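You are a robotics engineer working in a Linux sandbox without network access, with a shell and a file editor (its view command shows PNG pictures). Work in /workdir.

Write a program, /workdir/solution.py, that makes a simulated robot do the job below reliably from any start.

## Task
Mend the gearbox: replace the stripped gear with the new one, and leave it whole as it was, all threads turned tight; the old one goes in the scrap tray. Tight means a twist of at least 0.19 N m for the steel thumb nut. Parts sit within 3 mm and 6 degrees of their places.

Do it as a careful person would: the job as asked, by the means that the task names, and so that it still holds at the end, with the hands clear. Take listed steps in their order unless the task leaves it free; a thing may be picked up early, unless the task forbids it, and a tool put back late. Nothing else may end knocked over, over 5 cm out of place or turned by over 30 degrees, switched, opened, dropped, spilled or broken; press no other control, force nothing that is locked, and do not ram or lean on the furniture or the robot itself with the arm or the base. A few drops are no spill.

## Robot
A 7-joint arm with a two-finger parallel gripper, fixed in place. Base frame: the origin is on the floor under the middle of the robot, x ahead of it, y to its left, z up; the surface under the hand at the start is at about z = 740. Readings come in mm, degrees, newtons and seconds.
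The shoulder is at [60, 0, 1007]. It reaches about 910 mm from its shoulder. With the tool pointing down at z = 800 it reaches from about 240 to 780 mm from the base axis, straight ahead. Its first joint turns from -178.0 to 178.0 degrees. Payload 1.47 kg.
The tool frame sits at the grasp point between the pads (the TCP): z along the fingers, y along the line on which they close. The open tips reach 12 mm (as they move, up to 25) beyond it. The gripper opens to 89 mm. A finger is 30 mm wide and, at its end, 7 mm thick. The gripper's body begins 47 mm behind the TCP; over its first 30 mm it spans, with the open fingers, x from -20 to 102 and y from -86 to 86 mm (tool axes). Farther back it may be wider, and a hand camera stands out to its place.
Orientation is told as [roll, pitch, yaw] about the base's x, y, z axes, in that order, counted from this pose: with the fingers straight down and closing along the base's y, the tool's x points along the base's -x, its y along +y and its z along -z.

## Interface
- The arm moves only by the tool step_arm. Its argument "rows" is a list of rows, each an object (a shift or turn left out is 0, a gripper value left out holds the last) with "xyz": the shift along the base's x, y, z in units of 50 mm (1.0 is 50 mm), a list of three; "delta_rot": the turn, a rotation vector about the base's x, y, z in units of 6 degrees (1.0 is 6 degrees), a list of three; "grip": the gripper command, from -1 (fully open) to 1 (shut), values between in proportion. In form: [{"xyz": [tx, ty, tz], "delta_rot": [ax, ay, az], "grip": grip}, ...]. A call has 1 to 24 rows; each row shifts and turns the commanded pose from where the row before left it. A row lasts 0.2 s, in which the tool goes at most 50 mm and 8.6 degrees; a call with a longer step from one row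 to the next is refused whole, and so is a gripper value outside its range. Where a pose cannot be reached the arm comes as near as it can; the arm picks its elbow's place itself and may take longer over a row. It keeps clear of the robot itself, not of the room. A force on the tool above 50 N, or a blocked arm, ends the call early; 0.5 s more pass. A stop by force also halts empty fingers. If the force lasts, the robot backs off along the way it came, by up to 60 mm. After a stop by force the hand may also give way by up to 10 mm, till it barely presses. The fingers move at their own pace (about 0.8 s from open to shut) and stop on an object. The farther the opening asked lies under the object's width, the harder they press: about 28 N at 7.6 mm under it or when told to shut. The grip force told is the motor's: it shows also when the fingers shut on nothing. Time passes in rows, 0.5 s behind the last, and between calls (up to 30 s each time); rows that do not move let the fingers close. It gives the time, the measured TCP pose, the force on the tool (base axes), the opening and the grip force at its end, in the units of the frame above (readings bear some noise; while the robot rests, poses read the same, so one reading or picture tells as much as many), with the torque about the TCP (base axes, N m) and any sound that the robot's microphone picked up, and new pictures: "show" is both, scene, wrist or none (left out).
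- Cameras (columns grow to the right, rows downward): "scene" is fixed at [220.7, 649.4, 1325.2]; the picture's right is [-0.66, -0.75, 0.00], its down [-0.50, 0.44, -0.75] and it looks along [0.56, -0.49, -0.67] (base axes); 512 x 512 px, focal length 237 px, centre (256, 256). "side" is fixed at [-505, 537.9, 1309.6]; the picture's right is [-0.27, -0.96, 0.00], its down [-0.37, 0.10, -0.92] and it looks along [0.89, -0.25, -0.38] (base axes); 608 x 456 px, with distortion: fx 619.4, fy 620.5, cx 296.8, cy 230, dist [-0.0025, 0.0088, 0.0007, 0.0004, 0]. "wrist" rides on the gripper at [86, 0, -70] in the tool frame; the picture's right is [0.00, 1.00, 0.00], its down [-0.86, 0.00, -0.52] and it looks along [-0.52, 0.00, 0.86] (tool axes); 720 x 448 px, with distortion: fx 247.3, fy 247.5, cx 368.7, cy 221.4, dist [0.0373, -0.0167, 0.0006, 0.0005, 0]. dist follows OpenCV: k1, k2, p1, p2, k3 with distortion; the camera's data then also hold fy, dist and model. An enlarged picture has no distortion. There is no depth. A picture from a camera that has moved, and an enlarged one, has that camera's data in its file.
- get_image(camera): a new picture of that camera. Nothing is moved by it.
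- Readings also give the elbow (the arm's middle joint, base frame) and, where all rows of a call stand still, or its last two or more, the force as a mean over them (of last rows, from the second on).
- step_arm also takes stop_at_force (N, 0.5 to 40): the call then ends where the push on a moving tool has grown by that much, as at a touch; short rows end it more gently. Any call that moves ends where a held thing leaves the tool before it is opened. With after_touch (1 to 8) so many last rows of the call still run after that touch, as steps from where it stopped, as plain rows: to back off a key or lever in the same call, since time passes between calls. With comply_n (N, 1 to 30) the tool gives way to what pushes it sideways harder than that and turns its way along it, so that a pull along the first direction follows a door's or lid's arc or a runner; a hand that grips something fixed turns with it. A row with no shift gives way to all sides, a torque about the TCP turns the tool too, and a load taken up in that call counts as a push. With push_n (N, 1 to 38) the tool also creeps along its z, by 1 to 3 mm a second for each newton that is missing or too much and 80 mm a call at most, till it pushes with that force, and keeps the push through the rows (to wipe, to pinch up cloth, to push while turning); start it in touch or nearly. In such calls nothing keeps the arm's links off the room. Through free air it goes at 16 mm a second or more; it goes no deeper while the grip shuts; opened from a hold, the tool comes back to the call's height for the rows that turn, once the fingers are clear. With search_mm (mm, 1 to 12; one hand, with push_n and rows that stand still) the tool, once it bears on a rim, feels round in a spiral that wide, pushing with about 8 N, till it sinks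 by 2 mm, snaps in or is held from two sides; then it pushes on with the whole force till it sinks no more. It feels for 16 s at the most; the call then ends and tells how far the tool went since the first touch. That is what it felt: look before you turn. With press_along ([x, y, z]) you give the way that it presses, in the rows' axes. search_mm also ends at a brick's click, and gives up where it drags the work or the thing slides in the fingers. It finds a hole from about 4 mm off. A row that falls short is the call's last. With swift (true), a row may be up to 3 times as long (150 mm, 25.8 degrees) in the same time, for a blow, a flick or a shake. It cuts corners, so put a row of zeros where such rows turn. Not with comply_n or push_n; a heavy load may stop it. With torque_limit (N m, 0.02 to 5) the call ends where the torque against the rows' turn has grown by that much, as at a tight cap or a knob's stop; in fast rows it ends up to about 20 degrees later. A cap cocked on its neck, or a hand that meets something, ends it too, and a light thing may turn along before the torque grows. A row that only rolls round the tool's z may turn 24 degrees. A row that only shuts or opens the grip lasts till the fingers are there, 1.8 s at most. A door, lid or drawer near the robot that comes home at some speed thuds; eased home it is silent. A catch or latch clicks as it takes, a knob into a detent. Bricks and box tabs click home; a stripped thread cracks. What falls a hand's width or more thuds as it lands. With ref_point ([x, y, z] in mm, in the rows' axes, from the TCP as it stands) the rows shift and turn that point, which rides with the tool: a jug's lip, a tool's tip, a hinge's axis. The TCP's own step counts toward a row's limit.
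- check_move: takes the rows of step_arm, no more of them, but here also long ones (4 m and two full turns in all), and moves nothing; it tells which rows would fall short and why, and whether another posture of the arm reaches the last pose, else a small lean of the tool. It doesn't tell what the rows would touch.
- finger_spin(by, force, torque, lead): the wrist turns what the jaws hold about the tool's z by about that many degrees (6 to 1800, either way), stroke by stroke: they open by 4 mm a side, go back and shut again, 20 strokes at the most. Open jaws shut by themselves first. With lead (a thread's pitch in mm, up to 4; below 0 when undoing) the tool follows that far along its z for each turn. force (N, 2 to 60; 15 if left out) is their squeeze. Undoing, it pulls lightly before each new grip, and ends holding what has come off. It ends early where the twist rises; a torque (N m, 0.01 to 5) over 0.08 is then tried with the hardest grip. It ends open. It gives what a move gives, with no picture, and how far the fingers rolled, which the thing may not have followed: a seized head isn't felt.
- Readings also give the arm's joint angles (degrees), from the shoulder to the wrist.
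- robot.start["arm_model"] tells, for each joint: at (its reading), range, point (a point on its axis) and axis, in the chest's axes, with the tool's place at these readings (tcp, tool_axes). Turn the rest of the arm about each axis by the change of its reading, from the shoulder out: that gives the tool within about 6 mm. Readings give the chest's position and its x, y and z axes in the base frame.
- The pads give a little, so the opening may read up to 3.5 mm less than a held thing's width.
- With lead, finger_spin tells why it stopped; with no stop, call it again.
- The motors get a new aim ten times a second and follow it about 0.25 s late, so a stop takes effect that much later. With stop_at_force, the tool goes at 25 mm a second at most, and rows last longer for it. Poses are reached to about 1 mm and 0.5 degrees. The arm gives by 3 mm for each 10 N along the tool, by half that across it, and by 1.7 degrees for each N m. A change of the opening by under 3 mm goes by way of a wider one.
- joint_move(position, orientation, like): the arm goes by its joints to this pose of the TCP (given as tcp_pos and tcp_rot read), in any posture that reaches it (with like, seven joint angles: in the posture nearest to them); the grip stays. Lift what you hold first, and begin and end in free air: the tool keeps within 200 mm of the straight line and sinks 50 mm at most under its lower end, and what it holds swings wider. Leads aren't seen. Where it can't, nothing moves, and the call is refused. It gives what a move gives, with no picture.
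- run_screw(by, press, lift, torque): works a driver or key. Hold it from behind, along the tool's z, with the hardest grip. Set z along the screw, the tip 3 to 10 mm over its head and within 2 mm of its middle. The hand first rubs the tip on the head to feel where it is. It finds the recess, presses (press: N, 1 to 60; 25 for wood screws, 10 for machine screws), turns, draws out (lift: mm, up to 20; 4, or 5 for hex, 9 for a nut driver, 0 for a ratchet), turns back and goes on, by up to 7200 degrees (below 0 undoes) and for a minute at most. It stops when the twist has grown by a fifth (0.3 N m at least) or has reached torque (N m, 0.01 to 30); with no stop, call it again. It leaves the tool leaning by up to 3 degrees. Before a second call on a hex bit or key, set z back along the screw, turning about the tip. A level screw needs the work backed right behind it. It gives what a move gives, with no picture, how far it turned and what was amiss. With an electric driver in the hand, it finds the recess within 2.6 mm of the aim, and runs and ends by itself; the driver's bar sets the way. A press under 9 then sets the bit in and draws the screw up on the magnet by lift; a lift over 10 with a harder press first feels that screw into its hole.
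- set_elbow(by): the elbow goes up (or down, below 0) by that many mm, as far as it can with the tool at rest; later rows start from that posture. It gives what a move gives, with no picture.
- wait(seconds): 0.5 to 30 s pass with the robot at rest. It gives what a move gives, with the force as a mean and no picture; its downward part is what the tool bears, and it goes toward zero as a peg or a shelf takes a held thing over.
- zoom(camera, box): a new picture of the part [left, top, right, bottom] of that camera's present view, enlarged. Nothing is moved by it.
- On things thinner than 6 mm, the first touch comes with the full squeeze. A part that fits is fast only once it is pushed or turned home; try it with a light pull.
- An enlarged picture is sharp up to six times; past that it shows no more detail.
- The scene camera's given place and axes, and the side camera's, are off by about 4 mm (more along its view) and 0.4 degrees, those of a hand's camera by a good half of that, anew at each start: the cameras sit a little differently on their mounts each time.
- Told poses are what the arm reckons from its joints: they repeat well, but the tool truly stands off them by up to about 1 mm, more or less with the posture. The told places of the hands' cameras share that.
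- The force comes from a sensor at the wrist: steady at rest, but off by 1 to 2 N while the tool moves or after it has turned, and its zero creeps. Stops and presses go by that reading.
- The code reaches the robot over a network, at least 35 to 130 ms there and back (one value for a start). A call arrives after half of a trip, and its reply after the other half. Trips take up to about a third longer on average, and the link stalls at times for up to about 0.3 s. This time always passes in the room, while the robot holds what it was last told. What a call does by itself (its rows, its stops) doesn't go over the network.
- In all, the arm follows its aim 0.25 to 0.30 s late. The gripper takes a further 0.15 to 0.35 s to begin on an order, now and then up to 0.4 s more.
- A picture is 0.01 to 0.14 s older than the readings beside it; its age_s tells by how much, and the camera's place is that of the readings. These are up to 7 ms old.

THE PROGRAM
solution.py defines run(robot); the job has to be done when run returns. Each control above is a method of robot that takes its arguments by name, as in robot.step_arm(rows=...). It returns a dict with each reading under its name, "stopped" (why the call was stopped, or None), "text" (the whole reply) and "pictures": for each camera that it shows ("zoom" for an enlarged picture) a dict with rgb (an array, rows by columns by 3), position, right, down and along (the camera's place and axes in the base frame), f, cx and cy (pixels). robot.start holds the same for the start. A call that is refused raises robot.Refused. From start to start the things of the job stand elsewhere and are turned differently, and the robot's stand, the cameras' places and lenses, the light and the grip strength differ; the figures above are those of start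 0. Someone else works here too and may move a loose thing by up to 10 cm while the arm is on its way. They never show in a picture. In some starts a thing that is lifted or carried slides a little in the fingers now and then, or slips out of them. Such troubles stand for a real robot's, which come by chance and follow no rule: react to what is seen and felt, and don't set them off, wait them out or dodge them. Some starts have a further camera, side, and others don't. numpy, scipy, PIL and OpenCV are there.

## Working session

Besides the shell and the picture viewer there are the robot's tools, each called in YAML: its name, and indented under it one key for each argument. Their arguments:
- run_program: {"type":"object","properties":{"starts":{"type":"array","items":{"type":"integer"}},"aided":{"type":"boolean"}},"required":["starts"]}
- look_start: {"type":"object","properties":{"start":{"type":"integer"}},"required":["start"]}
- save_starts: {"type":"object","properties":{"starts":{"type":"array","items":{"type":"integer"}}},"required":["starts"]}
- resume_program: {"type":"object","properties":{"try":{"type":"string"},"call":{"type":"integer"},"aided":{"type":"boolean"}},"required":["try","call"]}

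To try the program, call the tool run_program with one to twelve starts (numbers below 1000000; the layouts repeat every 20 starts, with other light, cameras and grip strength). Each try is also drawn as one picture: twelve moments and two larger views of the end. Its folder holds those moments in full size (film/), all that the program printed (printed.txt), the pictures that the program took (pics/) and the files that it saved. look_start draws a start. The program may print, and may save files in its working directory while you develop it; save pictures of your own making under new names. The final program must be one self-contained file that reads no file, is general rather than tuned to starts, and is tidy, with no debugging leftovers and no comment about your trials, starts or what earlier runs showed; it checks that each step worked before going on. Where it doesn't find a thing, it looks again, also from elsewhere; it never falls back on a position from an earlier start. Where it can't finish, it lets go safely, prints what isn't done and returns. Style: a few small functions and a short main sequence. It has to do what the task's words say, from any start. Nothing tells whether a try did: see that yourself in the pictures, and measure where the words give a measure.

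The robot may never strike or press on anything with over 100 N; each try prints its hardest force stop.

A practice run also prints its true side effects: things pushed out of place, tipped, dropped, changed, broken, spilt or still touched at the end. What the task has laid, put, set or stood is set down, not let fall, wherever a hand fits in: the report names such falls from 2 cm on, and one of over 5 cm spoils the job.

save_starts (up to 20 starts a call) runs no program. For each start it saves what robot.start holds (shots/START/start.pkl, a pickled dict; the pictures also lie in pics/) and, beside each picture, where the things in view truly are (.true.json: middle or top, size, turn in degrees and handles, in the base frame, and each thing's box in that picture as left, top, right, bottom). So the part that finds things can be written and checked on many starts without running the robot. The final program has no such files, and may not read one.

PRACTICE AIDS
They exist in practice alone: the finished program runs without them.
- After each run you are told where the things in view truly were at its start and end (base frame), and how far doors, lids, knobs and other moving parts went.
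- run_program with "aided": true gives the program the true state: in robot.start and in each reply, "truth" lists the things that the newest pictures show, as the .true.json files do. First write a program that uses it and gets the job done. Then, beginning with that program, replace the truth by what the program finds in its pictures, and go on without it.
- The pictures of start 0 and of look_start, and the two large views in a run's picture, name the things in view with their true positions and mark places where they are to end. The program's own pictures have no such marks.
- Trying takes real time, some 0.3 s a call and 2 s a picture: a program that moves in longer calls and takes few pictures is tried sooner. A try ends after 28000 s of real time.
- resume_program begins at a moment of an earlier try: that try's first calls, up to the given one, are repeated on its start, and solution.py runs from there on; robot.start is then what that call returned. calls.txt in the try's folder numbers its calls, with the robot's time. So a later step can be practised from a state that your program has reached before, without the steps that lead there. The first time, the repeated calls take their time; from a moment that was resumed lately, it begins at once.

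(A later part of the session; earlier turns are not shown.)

```bash
cd /workdir && sed -n 420,900p solution.py
```

```text
    else:
        rough = tipped_plate(picture, kind, guess, reach)
    return best_fit([fit, refine(view, kind.outline, rough, LOOSE)])


def fit_any_way(picture, kind, guess, reach):
    """The pose and score of a loose part, and the quarter turns by which it has tumbled over."""
    pose, score = fit_loose(picture, kind, guess, reach)
    fits, guess = [(pose, score, 0)], upright(guess.p)
    if kind is NUT and (score < 0.8 or pose.tilt > 3):
        fits += [(*fit_flat_nut(picture, guess, reach, quarters), quarters) for quarters in (0, 2)]
        fits += [(*fit_fallen_nut(picture, ON_RIM, guess, reach), 1)]
        ground, score = fit_fallen_nut(picture, ON_RIM_AND_COLLAR, guess, reach)
        if score > 0.6:
            fits += [(*fit_knurls(picture, ground @ ON_RIM_AND_COLLAR, LOOSE), 0)]
    if kind is GEAR and score < 0.8:
        fits += [(*fit_loose(picture, UPTURNED_GEAR, guess, reach), 2)]
    return best_fit(fits)


def fit_held(picture, kind, expected):
    """The pose and score of a part between the pads, which leave it free to slide and swing in their plane only."""
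    view, top = part_view(picture, kind, expected, 12), Pose(kind.top * UP)
    fits, slack = [], [3, 1, 3, 0, 3, 2]
    for sag in range(0, 12, 2):
        swung = [pose for swing in range(-18, 19, 3) for pose in
                 spun(expected @ top.moved(-sag * UP, [0, swing, 0]) @ top.inv(), GEAR.period if kind is GEAR else 1, 3)]
        fits.append(search(view, kind.outline, swung, 6, 2))
    if kind is NUT:
        return best_fit(fit_knurls(picture, pose, slack) for pose in leading(fits, 3))
    return best_fit(refine(view, kind.outline, pose, slack, (4, 3, 2, 2)) for pose in leading(fits, 3))


def scan(picture, kind, near):
    """The likeliest pose of an upright part within 130 mm of a place: on the mat, beside it, or up on the gearbox."""
    fits = []
    for rise in (-MAT_THICKNESS, 0, 9, 20, 37, BOX_HEIGHT, BOX_HEIGHT + RIB_HEIGHT):
        guess = upright(near.p + rise * UP, near.yaw)
        view = TopView(picture, guess @ (kind.top * UP), 130 + kind.size[0] / 2, 0.4 + kind.size[0] / 200)
        pose, score = search(view, kind.outline, spun(guess, kind.period, 3), 130)
        fits.append((pose, score + 0.02 * (rise == 0)))
    return best_fit(fits)


def fit_exactly(picture, kind, guess, reach):
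    """The pose of a part that has the guess's height and lean."""
    view = part_view(picture, kind, guess, reach)
    pose, _ = search(view, kind.outline, spun(guess, min(kind.period, 18), 1.5), reach, 2)
    edges, turn = (NUT_BORE, 0) if kind is NUT else (kind.outline, 3)
    return refine(view, edges, pose, [2, 2, 0, 0, 0, turn], (4, 3, 2, 2))[0]


def fit_box(pictures, outline, near):
    """A rough pose and score of the gearbox, from pictures that were taken high over a place near it."""
    fits = []
    for picture in pictures:
        view = TopView(picture, near, 260, 1.5)
        pose, _ = search(view, outline, spun(Pose(near), 360, 2), 150)
        fits.append(refine(view, outline, pose, [3, 3, 5, 0, 0, 3], (3, 2, 2)))
    return best_fit(fits)


def fit_open_box(picture, guess, reach):
    """The open gearbox's pose, its score, and the pose in which the middle gear meshes with both of its neighbours."""
    view = TopView(picture, guess.p, 80 + reach, 0.25)
    ways = [pose for way in (guess, guess.spun(180)) for pose in spun(way, 12, 0.75)]
    box, score = refine(view, OPEN_BOX, search(view, OPEN_BOX, ways, reach, 2)[0], [2, 2, 0, 0, 0, 2], (3, 2, 2))
    phases = []
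    for teeth, seat in ((24, WHEEL_SEAT), (12, PINION_SEAT)):
        gear, _ = search(view, gear_rim(teeth), spun(box @ seat, 360 / teeth, 1), 1)
        gear, _ = refine(view, gear_rim(teeth), gear, [0.3, 0.3, 0, 0, 0, 3], (3, 2, 2))
        phases.append(GEAR.period / 2 - wrap(gear.yaw - box.yaw) * teeth / 20)
    return box, score, box @ GEAR_SEAT.spun(phases[0] + wrap(phases[1] - phases[0], GEAR.period) / 2)


# ---------------------------------------------------------------- the bench as a whole

BENCH = 750
SHOULDER = np.array([60.0, 0.0, 1007.0])
REACH = 715
MAP_RES = 3
CAMERA_PRINT = np.array([[-105, 0, 0], [-85, 20, 0], [-85, -20, 0], [-50, 0, 0], [0, 55, 0], [0, -55, 0]])


def disc(diameter):
    return cv2.getStructuringElement(cv2.MORPH_ELLIPSE, (int(diameter / MAP_RES) | 1,) * 2)


def filled(mask, gap):
    return cv2.morphologyEx(mask.astype(np.uint8), cv2.MORPH_CLOSE, disc(gap))


def wide_parts(mask, width):
    return cv2.morphologyEx(mask.astype(np.uint8), cv2.MORPH_OPEN, disc(width))


def smoothed(image, mm):
    return cv2.GaussianBlur(image.astype(np.float32), (0, 0), mm / MAP_RES)


def stands_out(image, size):
    """How much a map exceeds its surroundings in patches narrower than `size`."""
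    return cv2.morphologyEx(image.astype(np.float32), cv2.MORPH_TOPHAT, disc(size))


def logs(view):
    return np.moveaxis(np.log(cv2.GaussianBlur(view.rgb, (0, 0), 0.8) + 15), 2, 0)


def best_places(grid, score, count, spacing, reach):
    score = np.where(np.linalg.norm((grid - SHOULDER)[..., :2], axis=2) < reach, score, 0)
    places = []
    while len(places) < count and score.max() > 0:
        places.append(grid.reshape(-1, 3)[score.argmax()])
        score[np.linalg.norm(grid - places[-1], axis=2) < spacing] = 0
    return places


def gearbox_hints(pictures):
    """Places where the pictures show a dark grey or red thing of the gearbox's size on a brown ground."""
    views = [TopView(picture, [*SHOULDER[:2], BENCH + 40], 780, MAP_RES) for picture in pictures]
    score = 0
    for view in views:
        r, g, b = logs(view)
        dark = np.minimum(stands_out(-g, 170), 2 * stands_out(b - g, 170))
        score = score + smoothed(np.minimum(dark, 0.6) * (b - r < 0.3) * view.seen, 25)
    return best_places(views[0].grid, score / (1 + sum(view.seen for view in views)), 3, 200, REACH)


def small_things(picture, near):
    """Places round `near` where a picture has edges that run every way."""
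    view = TopView(picture, near.p + 10 * UP, 150, 1)
    field = view.directions(1.0)
    strength, alike, shown = (cv2.GaussianBlur(x, (0, 0), 8) for x in (np.linalg.norm(field, axis=2), field, 1.0 * view.seen))
    score = (strength - np.linalg.norm(alike, axis=2)) / np.maximum(shown, 0.5)
    return [Pose(place - 10 * UP) for place in best_places(view.grid, score * (score > 0.42), 7, 35, REACH + 150)]


class Bench:
    """A map of the bench from several pictures: where the mat lies, and where things stand."""

    def __init__(self, pictures, centre):
        views = [TopView(picture, centre, 480, MAP_RES) for picture in pictures]
        self.grid, self.z = views[0].grid, centre[2]
        colours = np.ma.median(np.ma.array([logs(v) for v in views], mask=[[v.seen == 0] * 3 for v in views]), 0)
        ring = abs(np.linalg.norm(self.grid - centre, axis=2) - 120) < 20
        r, g, b = (colours - np.ma.median(colours[:, ring], 1)[:, None, None]).filled(0)
        self.grey, orange = b - r, np.minimum((r - b) / 2, g - b) > 0.14
        self.taken = filled((self.grey > 0.13) | orange | (r - g > 0.2) | colours.mask[0], 12)
        self.orange = wide_parts(filled(orange, 50), 60)
        self.bare = (self.taken == 0) & (g > -0.35)
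        self.mat_edge = self.find_mat(centre) @ rectangle(*MAT_SIZE, 0, 3)
        self.mat = self.area(self.mat_edge)
        self.open_air = self.clearance(wide_parts(self.taken > (self.mat | self.orange), 75))

    def cells(self, points):
        return np.clip(np.rint((points - self.grid[0, 0])[..., :2] / MAP_RES), 0, len(self.grid) - 1).astype(np.int32)

    def area(self, points, margin=0):
        """The mask of the convex hull of some points."""
        mask = np.zeros(self.grid.shape[:2], np.uint8)
        cv2.fillConvexPoly(mask, cv2.convexHull(self.cells(points).reshape(-1, 2)), 1)
        return cv2.dilate(mask, disc(2 * margin))

    def find_mat(self, centre):
        """The mat is the rectangle round `centre` that is greyer inside its edge than the wood is outside."""
        grey = np.clip(self.grey, -0.3, 0.03)
        step = np.clip(grey - smoothed(grey, 9), -0.03, 0.03) * cv2.erode(self.bare.astype(np.uint8), disc(15))
        fits = []
        for yaw in np.arange(0, 180, 1.5):
            shape = self.area(upright(centre, yaw) @ rectangle(*MAT_SIZE, 0, np.inf))
            score = cv2.filter2D(step.astype(np.float32), -1, shape - smoothed(shape, 6)) * cv2.erode(shape, disc(70))
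            fits.append((upright(self.grid.reshape(-1, 3)[score.argmax()], yaw), score.max()))
        return best_fit(fits)[0]

    def spots(self, width, count):
        """Places where something grey or white, about `width` across, lies on the mat or the wood."""
        inner, outer = disc(0.8 * width), disc(width + 50)
        score = cv2.filter2D(np.clip(self.grey / 0.2, 0, 1), -1, inner / inner.sum()) ** 2
        score *= cv2.filter2D(self.bare.astype(float), -1, outer / outer.sum())
        return best_places(self.grid, score * (score > 0.15), count, width, REACH + 150)

    def trays(self):
        """The middles of orange patches of about the tray's size."""
        _, _, stats, middles = cv2.connectedComponentsWithStats(self.orange)
        sizes = abs(np.log(stats[:, cv2.CC_STAT_AREA] * MAP_RES ** 2 / np.prod(TRAY.size)))
        return [self.grid[0, 0] + [*middles[i] * MAP_RES, 0] for i in sizes.argsort()[:3] if sizes[i] < 1]

    def hints(self, kind):
        return [Pose(p) for p in (self.trays() if kind is TRAY else self.spots(kind.size[1], 8))]

    def clearance(self, blocked):
        """A map of the distance from the blocked cells, negative inside of them."""
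        outside, inside = (cv2.distanceTransform(mask.astype(np.uint8), cv2.DIST_L2, 5) for mask in (blocked == 0, blocked > 0))
        return (outside - inside) * MAP_RES

    def least(self, values, points):
        """For each set of points, the least of a map's values under it."""
        cells = self.cells(points)
        return values[cells[..., 1], cells[..., 0]].min(-1)

    def cluttered(self, pose):
        """Whether a pose lies at one of the big things round the mat, which the hand has to leave alone."""
        return self.least(self.open_air, pose.p[None]) < 15

    def ease(self, pose, wrist):
        """How well a pose suits the hand: clear of tall things, in reach, and near to its present wrist angle."""
        angle, sideways = wrist_angle(pose), turn_between(Pose(), pose.inv() @ within_reach(pose))[0]
        return (min(self.least(self.open_air, pose @ CAMERA_PRINT), 30) - 0.03 * abs(angle - wrist)
                - 3 * max(abs(angle) - 150, 0) - abs(sideways) - 60 * pose.R[2, 0])

    def free_place(self, size, start, parts):
        """A pose for the hand, near its pose `start`, to lay down a part of this size on the mat, clear of other parts."""
        blocked = self.taken | (self.mat == 0)
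        for part in parts:
            blocked |= self.area(part.pose @ part.kind.outline)
        clear = self.clearance(blocked)
        footprint = np.concatenate([rectangle(size[0] + 5, width, 0, 14)[:, 0] for width in (20, 60)])
        places = self.grid[::3, ::3][self.mat[::3, ::3] > 0]
        radius = np.linalg.norm((places - SHOULDER)[:, :2], axis=1)
        effort = 0.03 * np.linalg.norm((places - start.p)[:, :2], axis=1) + 0.3 * abs(radius - np.clip(radius, 300, 660))
        options = []
        for turn in range(-90, 91, 10):
            R = rotation(UP * (start.yaw + turn))
            wrist = wrap(azimuth(places) - 180 - start.yaw - turn)
            room = self.least(clear, places[:, None] + footprint @ R.T)
            score = (np.minimum(room, 25) + 3 * np.minimum(room, 6) - effort - 0.02 * abs(turn) - np.maximum(abs(wrist) - 145, 0)
                     + 0.4 * np.minimum(self.least(self.open_air, places[:, None] + CAMERA_PRINT @ R.T), 30))
            options.append((Pose(places[score.argmax()], R), score.max()))
        return best_fit(options)[0]


# ---------------------------------------------------------------- the hand

WRIST_HEIGHT, WRIST_OFFSET, ARM_LENGTH = 247, 76, 643
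SHUT, OPEN = 0, 60
TIPS = 25.0


def azimuth(p):
    return bearing((p - SHOULDER).T)


def wrist_angle(pose):
    """The last joint's angle at a pose of the hand, with the elbow up."""
    return wrap(azimuth(pose.p) - 180 - pose.yaw)


def with_wrist(p, angle):
    return upright(p, azimuth(np.array(p)) - 180 - angle)


def lean_of(pose):
    return turn_between(upright(pose.p, pose.yaw), pose)


def overreach(pose):
    """By how much the wrist would lie beyond the arm's length."""
    back = np.cross(pose.R[:, 2], polar(WRIST_OFFSET, azimuth(pose.p) + 90))
    return np.linalg.norm(pose @ (UP * WRIST_HEIGHT) + back - SHOULDER) - ARM_LENGTH


def within_reach(pose):
    """The pose, or if that is too far, the same place of the pads with the hand leaning back."""
    pads, leaned = pose @ (-20 * UP), pose
    for angle in range(1, 41):
        if overreach(leaned) > 0:
            leaned = Pose(pads, rotation(polar(angle, azimuth(pose.p) - 90)) @ pose.R) @ Pose(20 * UP)
    return leaned


def in_the_way(points, opening):
    """How many of the points, given from between the finger tips, lie in the path of the fingers as they come down."""
    x, y, z = points.T
    return np.sum((z > -2) & (abs(x) < 19) & (abs(y) < opening / 2 + 11 + 0.7 * np.maximum(z - 12, 0)))


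def row(shift=(0, 0, 0), turn=(0, 0, 0)):
    return {"xyz": [float(v) / 50 for v in shift], "delta_rot": [float(v) / 6 for v in turn]}


def grip_row(opening):
    return {"grip": float(np.clip(1 - opening / 44.4, -1, 1))}


def even_rows(count, shift, turn=(0, 0, 0)):
    """A move in even rows, each a whole number of the arm's 0.1 mm steps."""
    count = max(1, int(np.ceil(count)))
    return [row(step, np.divide(turn, count)) for step in np.diff(np.linspace(0, shift, count + 1).round(1), axis=0)]


def roll_rows(angle, rise=0.0, step=23.9):
    """Rows that turn the upright hand anticlockwise, as seen from above."""
    return even_rows(abs(angle) / step, UP * rise, UP * angle)


def hand_mask(picture, mount, opening):
    """1 for the pixels that the hand leaves free."""
    free = np.ones(picture["rgb"].shape[:2], np.uint8)
    inner, tip = opening / 2 - 0.5, -np.interp(opening, [25, 43, 60, 89], [TIPS, 24, 21, 12]) - 0.5
    pad = [(x, inner + y, tip + z) for x in (-15.5, 15.5) for y in (0, 9) for z in (0, 45)]
    link = [(x, y, z) for x in (-15.5, 15.5) for y, z in ((inner, tip + 15), (inner + 13, tip + 15), (inner, 47), (90, 47))]
    body = [(x, y, 45) for x in (-30, 20) for y in (0, 70)]
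    for corners in (pad, link, body):
        for side in (1, -1):
            blank(free, pixels(picture, mount, np.multiply(corners, [1, side, 1])))
    return free


class Hand:
    """The gripper. Its frame lies in the TCP, with z up, y along the jaws' travel and the camera on the side of -x."""

    def __init__(self, robot):
        self.robot, self.now = robot, robot.start
        self.aim = self.pose
        self.lens = robot.start["pictures"]["wrist"]
        self.mount = self.pose.inv() @ camera_pose(self.lens)
        self.mount_error = Pose()

    @property
    def pose(self):
        return Pose(self.now["tcp_pos"], Rotation.from_euler("xyz", self.now["tcp_rot"], degrees=True).as_matrix())

    @property
    def opening(self):
        return self.now["gripper_width"]

    @property
    def empty(self):
        """Whether the jaws have shut on nothing."""
        return self.opening < 5

    @property
    def twist(self):
        return self.now["moment"][2]

    @property
    def wrist(self):
        joint = self.now["joint angles"][6]
        return joint + wrap(wrist_angle(self.aim) - joint)

    def send(self, rows, **options):
        """Run rows and keep track of the commanded pose. Tells whether they were stopped."""
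        for first in range(0, len(rows), 24):
            self.now = self.robot.step_arm(rows=rows[first:first + 24], **options)
            for done in rows[first:first + 24]:
                done = {**row(), **done}
                self.aim = self.aim.moved(np.multiply(done["xyz"], 50), np.multiply(done["delta_rot"], 6))
            astray = np.linalg.norm(self.pose.p - self.aim.p) > 5 or np.linalg.norm(turn_between(self.aim, self.pose)) > 2
            if self.now["stopped"] or astray or "push_n" in options:
                self.aim = self.pose
            if self.now["stopped"]:
                return True
        return False

    def path(self, goals, pace):
        """Rows through the goals, turning the way that keeps the wrist off its end stop."""
        rows, here, wrist = [], self.aim, self.wrist
        for goal in goals:
            spin = wrap(azimuth(goal.p) - azimuth(here.p)) + wrist - wrist_angle(goal)
            shift, lean, sway = goal.p - here.p, lean_of(here), lean_of(goal) - lean_of(here)
            rate = 23.9 if np.allclose([shift, lean, sway], 0, atol=1e-6) else 8
            count = int(np.ceil(max(np.linalg.norm(shift) / pace, (abs(spin) + np.linalg.norm(sway)) / rate, 1)))
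            poses = [upright(here.p, here.yaw + spin * t).moved(shift * t, lean + sway * t) for t in np.linspace(0, 1, count + 1)]
            rows += [row(b.p.round(1) - a.p.round(1), turn_between(a, b)) for a, b in zip(poses, poses[1:])]
            here, wrist = goal, wrist_angle(goal)
        return rows

    def move(self, *goals, opening=None, pace=35, **options):
        rows = self.path(goals, pace)
        if opening is not None:
            rows[0].update(grip_row(opening))
        if self.send(rows + [row()], **options) or np.linalg.norm(self.pose.p - goals[-1].p) > 6:
            self.send([row()])
            self.aim = self.pose
            raise Failed("a move was cut short")

    def feel(self, shift, force=4, pace=1.5):
        """Move gently until something resists; tells whether it did."""
        return self.send(even_rows(np.linalg.norm(shift) / pace, shift), stop_at_force=force)

    def feel_round(self):
        """Push lightly and circle, so that a held part finds its way onto a pin."""
        self.send([row()] * 3, push_n=6, search_mm=3)

    def grip(self, opening):
        self.send([grip_row(opening)])

    def let_go(self):
        self.grip(self.opening + 10)

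    def expect(self, width):
        """Make sure that the jaws have shut unhindered on something of this width; otherwise let go."""
        if self.now["stopped"] or abs(self.opening - width) > 4:
            self.let_go()
            raise Failed("the grip has missed")

    def raise_elbow(self, goal):
        """Go to a free, upright pose in the plain posture, with the elbow up."""
        like = [float(azimuth(goal.p)), 0, 0, 105, 0, 75, float(wrist_angle(goal))]
        goal = Pose(goal.p.round(1), goal.R)
        self.now = self.robot.joint_move(position=goal.p.tolist(), orientation=[0, 0, float(goal.yaw)], like=like)
        self.aim = goal if np.linalg.norm(self.pose.p - goal.p) < 3 else self.pose

    def annotate(self, picture):
        """Add the camera's corrected pose and the part of the picture that the hand leaves free."""
        return dict(picture, camera=camera_pose(picture) @ self.mount_error,
                    free=hand_mask(picture, self.mount @ self.mount_error, self.opening))

    def look(self, points=None, margin=0):
        """A picture from the hand's camera, enlarged to the given points and a margin round them."""
        if points is None:
            return self.annotate(self.robot.get_image(camera="wrist")["pictures"]["wrist"])
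        points = np.reshape(points, (-1, 1, 3)) + polar(margin, np.arange(0, 360, 45))
        size = np.array(self.lens["rgb"].shape[1::-1])
        uv = np.clip(pixels(self.lens, self.pose @ self.mount @ self.mount_error, points).reshape(-1, 2), 0, size)
        half = np.maximum(np.ptp(uv, axis=0) / 2, size / 12)
        middle = np.clip((uv.max(0) + uv.min(0)) / 2, half, size - half)
        box = np.rint([middle - half, middle + half]).astype(int).ravel().tolist()
        return self.annotate(self.robot.zoom(camera="wrist", box=box)["pictures"]["zoom"])

    def look_round(self, points=None, margin=0):
        """Four pictures, a quarter turn of the wrist apart."""
        pictures, turn = [self.look(points, margin)], np.sign(self.wrist) * 90
        for _ in range(3):
            self.send(roll_rows(turn) + [row()])
            pictures.append(self.look(points, margin))
        return pictures


# ---------------------------------------------------------------- finding, taking and laying down parts

SEEN, CONFIRMED = 0.55, 0.42  # the least score of a fit anywhere, and of one just where the part is expected
CLEARANCE = 66
OVERVIEW_HEIGHT = 300


def sits(part, seat, height=1.5):
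    return apart(part.pose.p, seat.p) < 2.5 and abs(part.pose.p[2] - seat.p[2]) < height and part.pose.tilt < 4


def footing(pose):
    """The level pose on the ground under a wheel, which may be leaning."""
    return upright(pose.p - 7 * np.sin(np.radians(pose.tilt)) * UP, pose.yaw)


def plain_grip(kind):
    """The hand's pose on a part."""
    return Pose((kind.tips + TIPS) * UP)


def pitched_grip(kind, quarters, angle):
    """The hand's pose on a wheel that has tumbled by some quarter turns, pitched about the line on which the jaws close."""
    return Pose(kind.waists[quarters] * UP, rotation([0, angle, 0])) @ Pose((TIPS - 7) * UP)


class Job:
    """What is known of the gearbox and its parts, and the ways of handling a part."""

    def __init__(self, robot):
        self.hand = Hand(robot)
        self.box = self.bench = self.gear_seat = None
        self.inside = Pose()  # which way round the gears lie in the box
        self.held = self.grasp = None
        self.nuts = [Part("thumb nut", NUT) for _ in STUDS]
        self.cover, self.tray = Part("cover", COVER), Part("scrap tray", TRAY)
        self.old, self.new = Part("stripped gear", GEAR), Part("new gear", GEAR)

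    def above(self, pose, extra=0):
        """The hand's pose over a place, high enough to carry a part across the gearbox."""
        return within_reach(upright([*pose.p[:2], self.box.p[2] + CLEARANCE + extra], pose.yaw))

    def go(self, goal, opening=None):
        """Up, across and gently down to the goal. The wrist makes its wide turns over the gearbox, where there is room."""
        hand, stops = self.hand, []
        if abs(wrist_angle(goal) - hand.wrist) > 35:
            stops = [self.above(with_wrist(self.box.p, np.clip(angle, -170, 170))) for angle in (hand.wrist, wrist_angle(goal))]
        if stops or apart(hand.aim.p, goal.p) > 8:
            up, over = self.above(hand.aim), self.above(goal)
            stops = [up] * int(up.p[2] > hand.aim.p[2] + 2) + stops + [over] * int(over.p[2] > goal.p[2] + 2)
        if goal.p[2] > self.above(goal).p[2] - 10:
```

```bash
cd /workdir && sed -n 900,1450p solution.py
```

```text
        if goal.p[2] > self.above(goal).p[2] - 10:
            hand.move(*stops, goal, opening=opening)
        else:
            hand.move(*stops or [hand.aim], opening=opening)
            hand.move(goal, pace=10, stop_at_force=10)

    def hover(self, pose, extra=0):
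        """Go to look down on a place, with the fingers out of the view unless they hold something."""
        self.go(self.above(pose, extra), None if self.held else OPEN)

    def overview(self, place):
        """Pictures all round from high over a place."""
        self.hand.raise_elbow(with_wrist([*place[:2], BENCH + OVERVIEW_HEIGHT], np.copysign(135, self.hand.wrist)))
        if not self.held:
            self.hand.grip(44)
        return self.hand.look_round()

    def survey_bench(self):
        """Map the bench anew. If the gearbox has moved, so has all that is on it."""
        self.hover(with_wrist(self.box.p, np.clip(self.hand.wrist, -170, 170)), 110)
        pictures, closed = self.overview(self.box.p), sits(self.cover, self.box)
        box, score = fit_box(pictures[1::2], LID if closed else BOX_EDGES, self.box.p)
        if score > 0.4:
            shift = Pose(box.p).at_height(self.box.p[2]).spun(self.box.yaw + wrap(box.yaw - self.box.yaw, 180)) @ self.box.inv()
            for part in (self.cover, *self.nuts):
                if closed and part.pose.p[2] > self.box.p[2] - 2:
                    part.pose = shift @ part.pose
            self.box = shift @ self.box
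        self.bench = Bench(pictures, self.box @ (-BOX_HEIGHT * UP))

    def easiest(self, poses):
        return max(poses, key=lambda pose: self.bench.ease(pose, self.hand.wrist))

    def facing(self, part, pose):
        """The part's pose, turned and shifted so that the hand can best see it and get at it."""
        if part.kind is TRAY:
            return self.easiest(spun(pose, 360, 15)) @ Pose([35, 0, 0])
        if part.kind is COVER:
            return pose if abs(wrist_angle(pose)) < 160 else pose.spun(180)
        ground = [footing(pose) @ circle(radius, -3, 48) for radius in range(12, 37, 4)] + [self.bench.mat_edge]
        things = [self.box @ self.inside @ BOX_EDGES, self.cover.pose @ RIB] + [other.edges for other in self.others(part)]
        points, uphill, costs = joined(*ground, *things)[:, 0], 0 if part.on_rim else bearing(pose.R[2]), {}
        for turn in range(0, 360, 90 if part.on_rim else 15):
            for shift in (0, -8, 8):
                way = pose.spun(uphill + turn) @ Pose([shift, 0, 0])
                clashes = in_the_way((way @ Pose(part.shape.tips * UP)).inv() @ points, part.shape.grip + 11)
                awkward = abs(wrist_angle(way)) > 165 or way.R[2, 0] > 0.4  # the wrist at its stop, or the camera too low
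                balked = sum(abs(wrap(way.yaw - yaw, 180)) < 35 for yaw in part.balks)
                costs[way] = awkward, balked, clashes, part.on_rim and turn > 0, abs(shift)
        return self.easiest([way for way in costs if costs[way] == min(costs.values())])

    def others(self, part):
        return [other for other in (*self.nuts, self.cover, self.old, self.new, self.tray) if other is not part and other.pose]

    def look_for(self, part, place, margin):
        """A picture of a place, in which the part's look-alikes and what the hand holds are blanked."""
        alike = [other for other in self.others(part) if other is self.held or other.kind is part.kind
                 or (part.kind is NUT and other.kind is GEAR and self.handy(other))]
        if self.held:
            self.held.pose = self.hand.pose @ self.grasp
        return without(self.hand.look(place, margin), [other.hull for other in alike])

    def in_housing(self, kind, pose):
        """Whether a part would stick in the gearbox, so that the housing's edges must have been taken for it."""
        bounds = (15, 15, -7) if kind is COVER else (90, 37, 3 - BOX_HEIGHT)
        x, y, z = self.box.inv() @ pose.p
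        return all(np.less((abs(x), abs(y), z), bounds))

    def sees(self, part, guess, reach=25):
        """Whether the part shows near the guess from where the hand is; if so, its pose is noted."""
        kind = part.kind
        picture = self.look_for(part, guess @ (kind.top * UP), kind.size[0] / 2 + reach)
        pose, score, quarters = fit_any_way(picture, kind, guess, reach)
        unmoved = guess is part.pose and all(abs(pose.p - guess.p) < [2, 2, 5]) and slant(pose, guess) < 3
        if score < (CONFIRMED if unmoved else SEEN) or self.in_housing(kind, pose) or self.bench.cluttered(pose):
            return False
        for level in [self.bench.z] + [self.box.p[2]] * (kind is COVER):
            if pose.tilt < 3.5 and -5.5 < pose.p[2] - level < (5 if quarters else 2.5):
                pose = upright([*pose.p[:2], level], pose.yaw)
                pose = pose if quarters else fit_exactly(picture, kind, pose, 3)
        if kind is COVER and abs(wrap(pose.yaw - part.pose.yaw)) > 90:
            pose = pose.spun(180)
        part.pose, part.lost, part.quarters = pose, False, quarters
        return True

    def guesses(self, part):
        """Where a part may be: where it was, anywhere round that, or anywhere on the bench."""
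        if part.pose:
            yield part.pose
            for wrist in (-60, 60):
                yield from self.guesses_round(part, with_wrist(part.pose.p, wrist).at_height(self.bench.z))
        else:
            yield from self.bench.hints(part.kind)[:1]
        self.survey_bench()
        yield from self.bench.hints(part.kind)

    def guesses_round(self, part, near):
        self.hover(near.moved(polar(min(REACH - apart(near.p, SHOULDER), 0), azimuth(near.p))), 110)
        picture = self.look_for(part, near.p, 150)
        guess, score = scan(picture, part.kind, near)
        hulls = [self.box @ joined(HOUSING, PLATE)] + [other.hull for other in self.others(part) if other.kind.waists]
        return [guess] * int(score > 0.3) + small_things(without(picture, hulls), near)

    def locate(self, part):
        """Find a part, and leave the hand over it. What shows at an unexpected height is looked at again."""
        for guess in self.guesses(part):
            if self.bench.cluttered(guess):
                continue
            for _ in range(3):
                self.hover(self.facing(part, guess) @ Pose(70 * UP))
                if not self.sees(part, guess):
                    break
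                if abs(part.pose.p[2] - guess.p[2]) < 6:
                    return part.pose
                guess = part.pose
        raise Failed(f"the {part.name} cannot be found")

    def reach_for(self, part, pose):
        """Bring the open jaws round a part, with the hand turned as `pose` is."""
        hand, goal = self.hand, within_reach(pose @ plain_grip(part.shape))
        goal = goal.moved(pose.R[:, 2] * 0.2 * slant(goal, pose))
        self.go(goal.moved(pose.R[:, 2] * 22), part.shape.grip + 11)
        if hand.feel(goal.p - hand.aim.p, 5, 3.5) and np.linalg.norm(hand.pose.p - goal.p) > 2.5 + pose.tilt / 16:
            part.balks.append(pose.yaw)
            raise Failed(f"something is in the way of the {part.name}")
        part.balks.clear()

    def pick(self, part):
        """Grip and lift a part that has just been seen, a nut that is hemmed in from straight above. What resists is put back."""
        hand, pose = self.hand, part.pose
        if part.balks and part.kind is NUT:
            pose = footing(Pose(pose @ (NUT.waists[0] * UP), pose.R).at_height(pose.p[2]))
        self.reach_for(part, self.facing(part, pose if pose.tilt > 3 else upright(pose.p, pose.yaw)))
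        by_its_faces = part.on_rim and abs(wrap(hand.aim.yaw - pose.yaw, 180)) > 45
        hand.grip(SHUT)
        hand.expect(NUT.top if by_its_faces else part.shape.grip)
        grasp = hand.pose.inv() @ pose
        self.held, self.grasp = part, grasp if part.on_rim else grasp.spun(wrap(grasp.yaw, part.kind.period) - grasp.yaw)
        if hand.feel(20 * UP, 10, 3):
            if not hand.empty:
                hand.feel((pose @ grasp.inv()).p - hand.aim.p)
                hand.let_go()
            self.held, part.lost = None, True
            raise Failed(f"the {part.name} did not come up")

    def notice_loss(self):
        """If the fingers have shut, what they held lies somewhere below."""
        if self.held and self.hand.empty:
            print(f"The {self.held.name} has slipped out of the fingers.")
            pose = self.hand.pose @ self.grasp
            self.held.pose, self.held.lost, self.held = upright([*pose.p[:2], self.bench.z], pose.yaw), True, None

    def check_grasp(self):
        """See how the held part sits in the fingers now; tells whether that could be made out."""
        self.notice_loss()
        if not self.held:
            raise Failed("the hand is empty")
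        hand, kind, expected = self.hand, self.held.kind, self.hand.pose @ self.grasp
        picture = hand.look(expected @ kind.outline, 12)
        pose, score = fit_held(picture, kind, expected)
        unmoved = slant(pose, expected) < 1.5 and abs(pose.p[2] - expected.p[2]) < 1.2
        if score < (CONFIRMED if unmoved else SEEN) or self.held.quarters:
            return False
        if unmoved:
            pose = fit_exactly(picture, kind, Pose([*pose.p[:2], expected.p[2]], expected.R), 1.5)
        self.grasp = hand.pose.inv() @ pose
        return True

    def carrying(self, pose, yaw, period):
        """The hand's pose, as near to `yaw` as turning by whole periods allows, that has the held part at `pose`."""
        turn = wrap(yaw - (pose @ self.grasp.inv()).yaw)
        return pose.spun(period * round(turn / period)) @ self.grasp.inv()

    def lower(self, goal, beyond=4):
        """Let the hand down until it touches, and tell how far it then is above the goal."""
        hand = self.hand
        fall = hand.aim.p[2] - goal.p[2]
        if not (fall > 22 and hand.feel((6 - fall) * UP, 4, 4)):
            hand.feel((goal.p[2] - beyond - hand.aim.p[2]) * UP)
        if hand.empty:
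            raise Failed("the hand is empty")
        return hand.pose.p[2] - goal.p[2]

    def release(self):
        """Let go of the held part, draw back, and see where it stays."""
        hand, part = self.hand, self.held
        part.pose = hand.pose @ self.grasp
        hand.let_go()
        self.held = None
        hand.move(hand.aim.moved(20 * UP), pace=15)
        self.hover(hand.aim)
        if not self.sees(part, part.pose):
            self.locate(part)

    def lay(self, place, leeway):
        """Set the held part down at a place whose height is known to within `leeway`; tells whether it was free."""
        period = 360 if self.held.kind is COVER else 1
        self.go(self.carrying(place, place.yaw, period).moved(36 * UP))
        if not self.check_grasp():
            leeway += 20
        goal = self.carrying(place, place.yaw, period)
        if slant(goal, self.hand.aim) > 1:
            self.hand.move(goal.moved(36 * UP))
        if abs(self.lower(goal, leeway + 3)) > leeway:
            return False
        self.release()
        return True

    def park(self):
        """Set the held part down on a free piece of the mat."""
        part = self.held
        for _ in range(4):
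            place = self.bench.free_place(part.kind.size, self.hand.aim, self.others(part))
            if self.lay(place, 3):
                return
            self.bench.taken |= self.bench.area(place @ part.kind.outline)
        raise Failed(f"there is no room for the {part.name}")

    def turn_over(self):
        """Turn the held nut or gear the right way up by quarter turns, resting it on top of the gearbox for each new grip."""
        hand, part, kind = self.hand, self.held, self.held.kind
        rest = self.box @ Pose(RIB_HEIGHT * UP if kind is NUT else self.inside @ WHEEL_SEAT @ (GEAR.top * UP))
        self.go((rest @ self.grasp.inv()).moved(25 * UP))
        for quarters in range(part.quarters, -1, -1):
            self.lower(rest @ self.grasp.inv())
            hand.grip(hand.opening + 7)
            self.held, part.pose, part.quarters, part.lost = None, rest, quarters, True
            hand.move(rest @ (pitched_grip(kind, quarters, -35) if quarters else plain_grip(kind)))
            hand.grip(SHUT)
            hand.expect(part.shape.grip)
            self.held, self.grasp = part, (pitched_grip(kind, quarters - 1, 55) if quarters else plain_grip(kind)).inv()
            hand.move(hand.aim.moved(25 * UP), (rest @ self.grasp.inv()).moved(20 * UP), pace=15)

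    def handy(self, part):
        """Whether a part stands flat on the mat, where the upright hand can get at it."""
        flat = not (part.lost or part.quarters) and part.pose.tilt < 1 and abs(part.pose.p[2] - self.bench.z) < 1
        return flat and overreach(part.pose.moved(35 * UP)) <= 0

    def put_on_mat(self, part):
        """See to it that the hand is empty and the part stands handy."""
        if self.held:
            self.park()
        for _ in range(4):
            if not self.handy(part):
                self.locate(part)
            if self.handy(part):
                return
            self.pick(part)
            if part.quarters and abs(self.grasp.yaw) < 45:
                self.turn_over()
            self.park()
        raise Failed(f"the {part.name} does not stay flat on the mat")

    def fetch(self, part):
        """Take a part squarely in hand."""
        self.locate(part)
        self.put_on_mat(part)
        self.pick(part)

    def insert(self, seat, yaw, period, depth):
        """Bring the held part down on the pins of its seat, which are `depth` high; tells the hand's pose once it is seated."""
        hand, overhang = self.hand, 70 * (self.held.kind is COVER)
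        self.go(self.carrying(seat, yaw, period) @ Pose([-overhang, 0, depth + 18]))
        if not self.check_grasp() or self.grasp.tilt > (3 if self.held.kind is NUT else 10):
            raise Failed(f"the {self.held.name} sits askew in the fingers")
        goal = self.carrying(seat, yaw, period)
        hand.move(goal.moved((depth + 9) * UP), goal.moved((depth + 4) * UP), pace=20)
        self.lower(goal)
        return goal


# ---------------------------------------------------------------- the steps of the job

STROKE = 286
LEAD = PITCH * STROKE / 360
SNUG, TIGHT, FIRM = 0.17, 0.2, 0.3


def calibrate(hand, box):
    """Learn how the camera sits on its mount by seeing the nuts from all sides and touching the cover's rib."""
    hand.move(with_wrist(box @ (85 * UP), np.copysign(135, hand.wrist)), opening=89)
    hand.mount_error, sights = Pose(), []
    for picture in hand.look_round([box @ stud @ (NUT.top * UP) for stud in STUDS], 24):
        for stud in STUDS:
            if fit_loose(picture, NUT, box @ stud, 12)[1] > 0.45:
                seen = picture["camera"].inv() @ fit_exactly(picture, NUT, box @ stud, 12) @ (NUT.top * UP)
                sights.append((picture["camera"], seen / np.linalg.norm(seen), stud @ (NUT.top * UP)))
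    if len(sights) < 6:
        raise Failed("the thumb nuts do not show")

    def unpack(x):
        return Pose(hand.mount.R.T @ [x[0], x[1], 0], rotation(x[2:5])), box.moved(x[5:8], UP * x[8])

    def misses(x):
        error, pose = unpack(x)
        off = [np.cross((camera @ error).inv() @ (pose @ top), ray) for camera, ray, top in sights]
        return np.concatenate([np.ravel(off) / 0.15, x[:2] / 2.5, x[2:5] / 0.2])

    fit = least_squares(misses, np.zeros(9), loss="soft_l1", f_scale=2)
    error, box = unpack(fit.x)
    hand.move(Pose(box @ ((RIB_HEIGHT + TIPS + 9) * UP), hand.aim.R), opening=SHUT)
    if np.median(abs(fit.fun)) > 3 or not hand.feel(-20 * UP):
        raise Failed("the gearbox is not where it seemed to be")
    lift = hand.pose.p[2] - TIPS - RIB_HEIGHT - box.p[2]
    hand.mount_error = error.moved(hand.mount.R.T @ UP * lift)
    return box.moved(UP * lift)


def find_gearbox(job):
    hand = job.hand
    pictures = list(dict(hand.robot.start["pictures"], wrist=hand.look()).values())
    for hint in gearbox_hints(pictures):
        pictures = job.overview(hint)
        box, score = fit_box(pictures[2:], CLOSED_BOX, [*hint[:2], BENCH + BOX_HEIGHT])
        if score > 0.5:
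            box = calibrate(hand, box)
            job.box = job.cover.pose = min(spun(box, 360, 180), key=lambda pose: abs(wrist_angle(pose)))
            job.bench = Bench(pictures, box @ (-BOX_HEIGHT * UP))
            for nut, stud in zip(job.nuts, STUDS):
                nut.pose = job.box @ stud
            return
    raise Failed("the gearbox does not show")


def grip_nut(job, nut, guess, wrist):
    """Bring the open jaws round a nut that is on its stud."""
    hand = job.hand
    job.go(with_wrist(guess @ (55 * UP), wrist), NUT.grip + 11)
    picture = hand.look(guess @ NUT.outline, 10)
    if fit_loose(picture, NUT, guess, 10)[1] < 0.45:
        job.survey_bench()
        raise Failed("the thumb nut does not show on its stud")
    nut.pose = fit_exactly(picture, NUT, guess, 10)
    job.reach_for(nut, with_wrist(nut.pose.p, wrist))


def unscrew(job, nut, seat):
    """Undo a nut stroke by stroke, until a light pull lifts it off."""
    hand = job.hand
    grip_nut(job, nut, nut.pose, STROKE / 2)
    for _ in range(14):
        rise = np.clip(seat.p[2] + THREAD_LENGTH - nut.pose.p[2], 0, LEAD)
        hand.send([grip_row(SHUT)] + roll_rows(STROKE, rise))
        nut.pose = nut.pose.moved(rise * UP)
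        hand.expect(NUT.grip)
        turning = Pose(nut.pose @ plain_grip(NUT).p, hand.aim.R)
        if nut.pose.p[2] - seat.p[2] > THREAD_LENGTH - 1 and not hand.feel(12 * UP, 4, 1):
            job.held, job.grasp = nut, plain_grip(NUT).inv()
            return
        hand.send(hand.path([turning], 5) + [grip_row(NUT.grip + 9)] + roll_rows(-STROKE))
    raise Failed("the thumb nut does not come off")


def take_off_nut(job, index):
    nut, seat = job.nuts[index], job.box @ STUDS[index]
    if not job.held and sits(nut, seat, THREAD_LENGTH + 2):
        unscrew(job, nut, seat)
    job.put_on_mat(nut)


def take_off_cover(job):
    job.put_on_mat(job.cover)


def survey_gears(job):
    """Look into the open gearbox and note its pose and that of the middle gear's seat."""
    view = job.easiest([job.box.spun(90), job.box.spun(-90)])
    job.hover(view @ Pose([40, 0, 0]))
    picture = job.hand.look(job.box @ PLATE - 10 * UP, 10)
    box, score, seat = fit_open_box(picture, job.box, 10)
    if score < 0.45:
        job.survey_bench()
        raise Failed("the gears do not show")
    job.box, job.gear_seat = upright(box.p, job.box.yaw + wrap(box.yaw - job.box.yaw, 180)), seat
    job.inside = job.box.inv() @ box


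def scrap_old_gear(job):
    if job.held is not job.old:
        if not job.old.pose:
            survey_gears(job)
            job.old.pose = job.gear_seat
        job.locate(job.old)
        job.pick(job.old)
    tray, floor = job.locate(job.tray), job.bench.z + TRAY_FLOOR - MAT_THICKNESS / 2  # on the mat or beside it
    if not job.lay(upright(tray.at_height(floor).p, job.hand.aim.yaw), 9):
        raise Failed("the tray's floor is not where it shows")
    if any(abs(tray.inv() @ job.old.pose.p) > [40, 32, 18]):
        raise Failed("the stripped gear is not in the tray")


def fit_new_gear(job):
    hand = job.hand
    job.put_on_mat(job.new)
    survey_gears(job)
    job.fetch(job.new)
    goal = job.insert(job.gear_seat, job.box.yaw, GEAR.period, GEAR.top)
    if hand.pose.p[2] - goal.p[2] > GEAR.top - 2:
        hand.feel_round()
    for swing in (2, -4, 7, -10, 14, -18, 18, -18, 9):
        if not 2 < hand.pose.p[2] - goal.p[2] < 12:
            break
        hand.send([row(-UP)] + roll_rows(swing, step=0.7))
        job.lower(goal)
    if abs(hand.pose.p[2] - goal.p[2]) > 2:
        raise Failed("the new gear does not go in")
    job.release()
    if not sits(job.new, job.gear_seat):
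        raise Failed("the new gear is not seated")


def fit_cover(job):
    job.put_on_mat(job.cover)
    survey_gears(job)
    if not (job.sees(job.new, job.gear_seat, 8) and sits(job.new, job.gear_seat, 3)):
        fit_new_gear(job)
    job.fetch(job.cover)
    goal = job.insert(job.box, job.box.yaw, 360, 4 + STUD_HEIGHT)
    for _ in range(2):
        if job.hand.pose.p[2] - goal.p[2] > 2:
            job.hand.feel_round()
    if abs(job.hand.pose.p[2] - goal.p[2]) > 2:
        raise Failed("the cover does not go on")
    job.release()
    if not sits(job.cover, job.box):
        raise Failed("the cover is not seated")


def find_stud(job, index):
    """The exact seat of a nut, from a look straight down on its stud."""
    seat = job.box @ STUDS[index]
    job.hover(job.easiest([job.box.spun(180 * index + turn) for turn in (-40, 0, 40)]))
    picture = job.hand.look(seat.p, 12)
    view = TopView(picture, seat @ (STUD_HEIGHT * UP), 12, 0.1)
    pose, score = refine(view, STUD_TOP, search(view, STUD_TOP, [seat], 6)[0], [1, 1, 0, 0, 0, 0], (3, 2, 2))
    if score < SEEN:
        job.survey_bench()
        raise Failed("the stud does not show")
    return pose


def start_nut(job, index):
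    """Set a nut on its stud and turn it under a light push; a pull shows whether the thread has caught."""
    hand, nut = job.hand, job.nuts[index]
    job.put_on_mat(nut)
    start = find_stud(job, index).moved(THREAD_LENGTH * UP)
    job.fetch(nut)
    goal = job.insert(start, with_wrist(start.p, -STROKE / 2).yaw, 1, STUD_HEIGHT - THREAD_LENGTH)
    if abs(hand.pose.p[2] - goal.p[2]) > 2.5:
        raise Failed("the thumb nut has missed its stud")
    pushed = start.moved((hand.pose.p[2] - goal.p[2] - 1.2) * UP)
    turns = [pushed.spun(-STROKE * t).moved(-LEAD * t * UP) @ start.inv() @ goal for t in np.linspace(0, 1, 10)]
    hand.send(hand.path(turns, 5))
    if not hand.feel(14 * UP, 7, 1):
        raise Failed("the thumb nut has not caught its thread")
    hand.grip(NUT.grip + 11)
    job.held, nut.pose = None, start.moved(-LEAD * UP)


def regrip(hand, nut, opening, angle):
    """Grip a nut anew, with the wrist far enough back to turn it clockwise by `angle`; tells the twist's idle reading."""
    back = with_wrist(nut.pose @ plain_grip(NUT).p, min(hand.wrist, STROKE / 2 - angle))
    hand.send([grip_row(NUT.grip + 9)] + hand.path([upright(back.p, hand.aim.yaw), back], 5))
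    idle = hand.twist
    hand.grip(opening)
    hand.expect(NUT.grip)
    return idle


def turn_firmly(hand, nut):
    """Turn a nut on in small steps till it is firm or the pads slip; tells the most twist (N m) that it steadily bore."""
    twists = [regrip(hand, nut, SHUT, 60)]
    for step in range(40):
        hand.send(roll_rows(-2))
        twists.append(hand.twist)
        loose, slipping = step > 6 and max(twists) - twists[0] < SNUG / 2, step > 24 and max(twists[-3:]) < max(twists)
        if loose or slipping or min(twists[-2:]) - twists[0] >= FIRM:
            break
    hand.grip(NUT.grip + 11)
    twists = np.subtract(twists, np.linspace(twists[0], hand.twist, len(twists)))
    return np.minimum(twists[1:], twists[:-1]).max()


def tighten_nut(job, index):
    """Run a nut down with a lighter grip, then turn it tight slowly with the full one."""
    hand, nut, seat = job.hand, job.nuts[index], job.box @ STUDS[index]
    grip_nut(job, nut, nut.pose, np.clip(hand.wrist, -STROKE / 2, STROKE / 2))
    for _ in range(24):
        regrip(hand, nut, NUT.grip - 6, STROKE)
        snug = hand.send(roll_rows(-STROKE, -LEAD), torque_limit=SNUG)
        nut.pose = nut.pose.at_height(max(seat.p[2], nut.pose.p[2] - PITCH * (hand.wrist + STROKE / 2) / 360))
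        twist = turn_firmly(hand, nut) if snug or nut.pose.p[2] <= seat.p[2] else 0
        if twist >= TIGHT:
            break
    else:
        raise Failed("the thumb nut does not get tight")
    job.hover(hand.aim)
    if not (job.sees(nut, nut.pose) and nut.pose.p[2] - seat.p[2] < 2):
        raise Failed("the thumb nut is not down on the cover")
    print(f"Thumb nut {index + 1} is tightened to {twist:.2f} N m.")


STEPS = [
    ("find the gearbox", find_gearbox),
    ("find the new gear", lambda job: job.locate(job.new)),
    ("find the scrap tray", lambda job: job.locate(job.tray)),
    ("take off the first nut", lambda job: take_off_nut(job, 0)),
    ("take off the second nut", lambda job: take_off_nut(job, 1)),
    ("take off the cover", take_off_cover),
    ("lay the stripped gear in the scrap tray", scrap_old_gear),
    ("fit the new gear", fit_new_gear),
    ("fit the cover", fit_cover),
    ("start the first nut", lambda job: start_nut(job, 0)),
    ("tighten the first nut", lambda job: tighten_nut(job, 0)),
    ("start the second nut", lambda job: start_nut(job, 1)),
    ("tighten the second nut", lambda job: tighten_nut(job, 1)),
]


def attempt(job, name, step):
    for _ in range(10):
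        try:
            step(job)
            return True
        except (Failed, job.hand.robot.Refused) as trouble:
            print(f"{name}: {trouble}")
            job.notice_loss()
    return False


def stand_clear(job):
    """Lay down whatever is still held, and lift the open hand away."""
    if job.held:
        attempt(job, "lay down the part in hand", lambda job: job.held and job.park())
    if job.held:
        job.hand.feel(-150 * UP, 4, 3)
    job.hand.let_go()
    job.hand.feel(20 * UP, 8, 4)
    job.hand.send(job.hand.path([within_reach(job.hand.aim.moved(100 * UP))], 35))


def run(robot):
    """Do the steps in order. A failed one ends the job, unless it only leaves the stripped gear outside of the tray."""
    job, undone = Job(robot), [name for name, _ in STEPS]
    for name, step in STEPS:
        if attempt(job, name, step):
            undone.remove(name)
        elif not (step is scrap_old_gear and job.old.pose and not sits(job.old, job.gear_seat)):
            break
    stand_clear(job)
    print("Not done: " + "; ".join(undone) if undone else "The gearbox is mended.")
```

```bash
cd /workdir && python - <<'E'
import ast,re,collections
src=open('solution.py').read()
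t=ast.parse(src)
words=collections.Counter(re.findall(r'[A-Za-z_]\w*',src))
names=[]
for n in ast.walk(t):
    if isinstance(n,(ast.FunctionDef,ast.ClassDef)): names.append(n.name)
    if isinstance(n,ast.Name) and isinstance(n.ctx,ast.Store): names.append(n.id)
    if isinstance(n,ast.Attribute) and isinstance(n.ctx,ast.Store): names.append(n.attr)
    if isinstance(n,ast.arg): names.append(n.arg)
print(sorted({n for n in names if words[n]<2}))
import solution
print('import ok')
E
md5sum solution.py; cp solution.py /tmp/solution_046.py; ls runs | tail -3
```

```text
['__matmul__']
import ok
c78c908d0eecb361c688c3612c58665e  solution.py
045_start146
045_start149
045_start150
```

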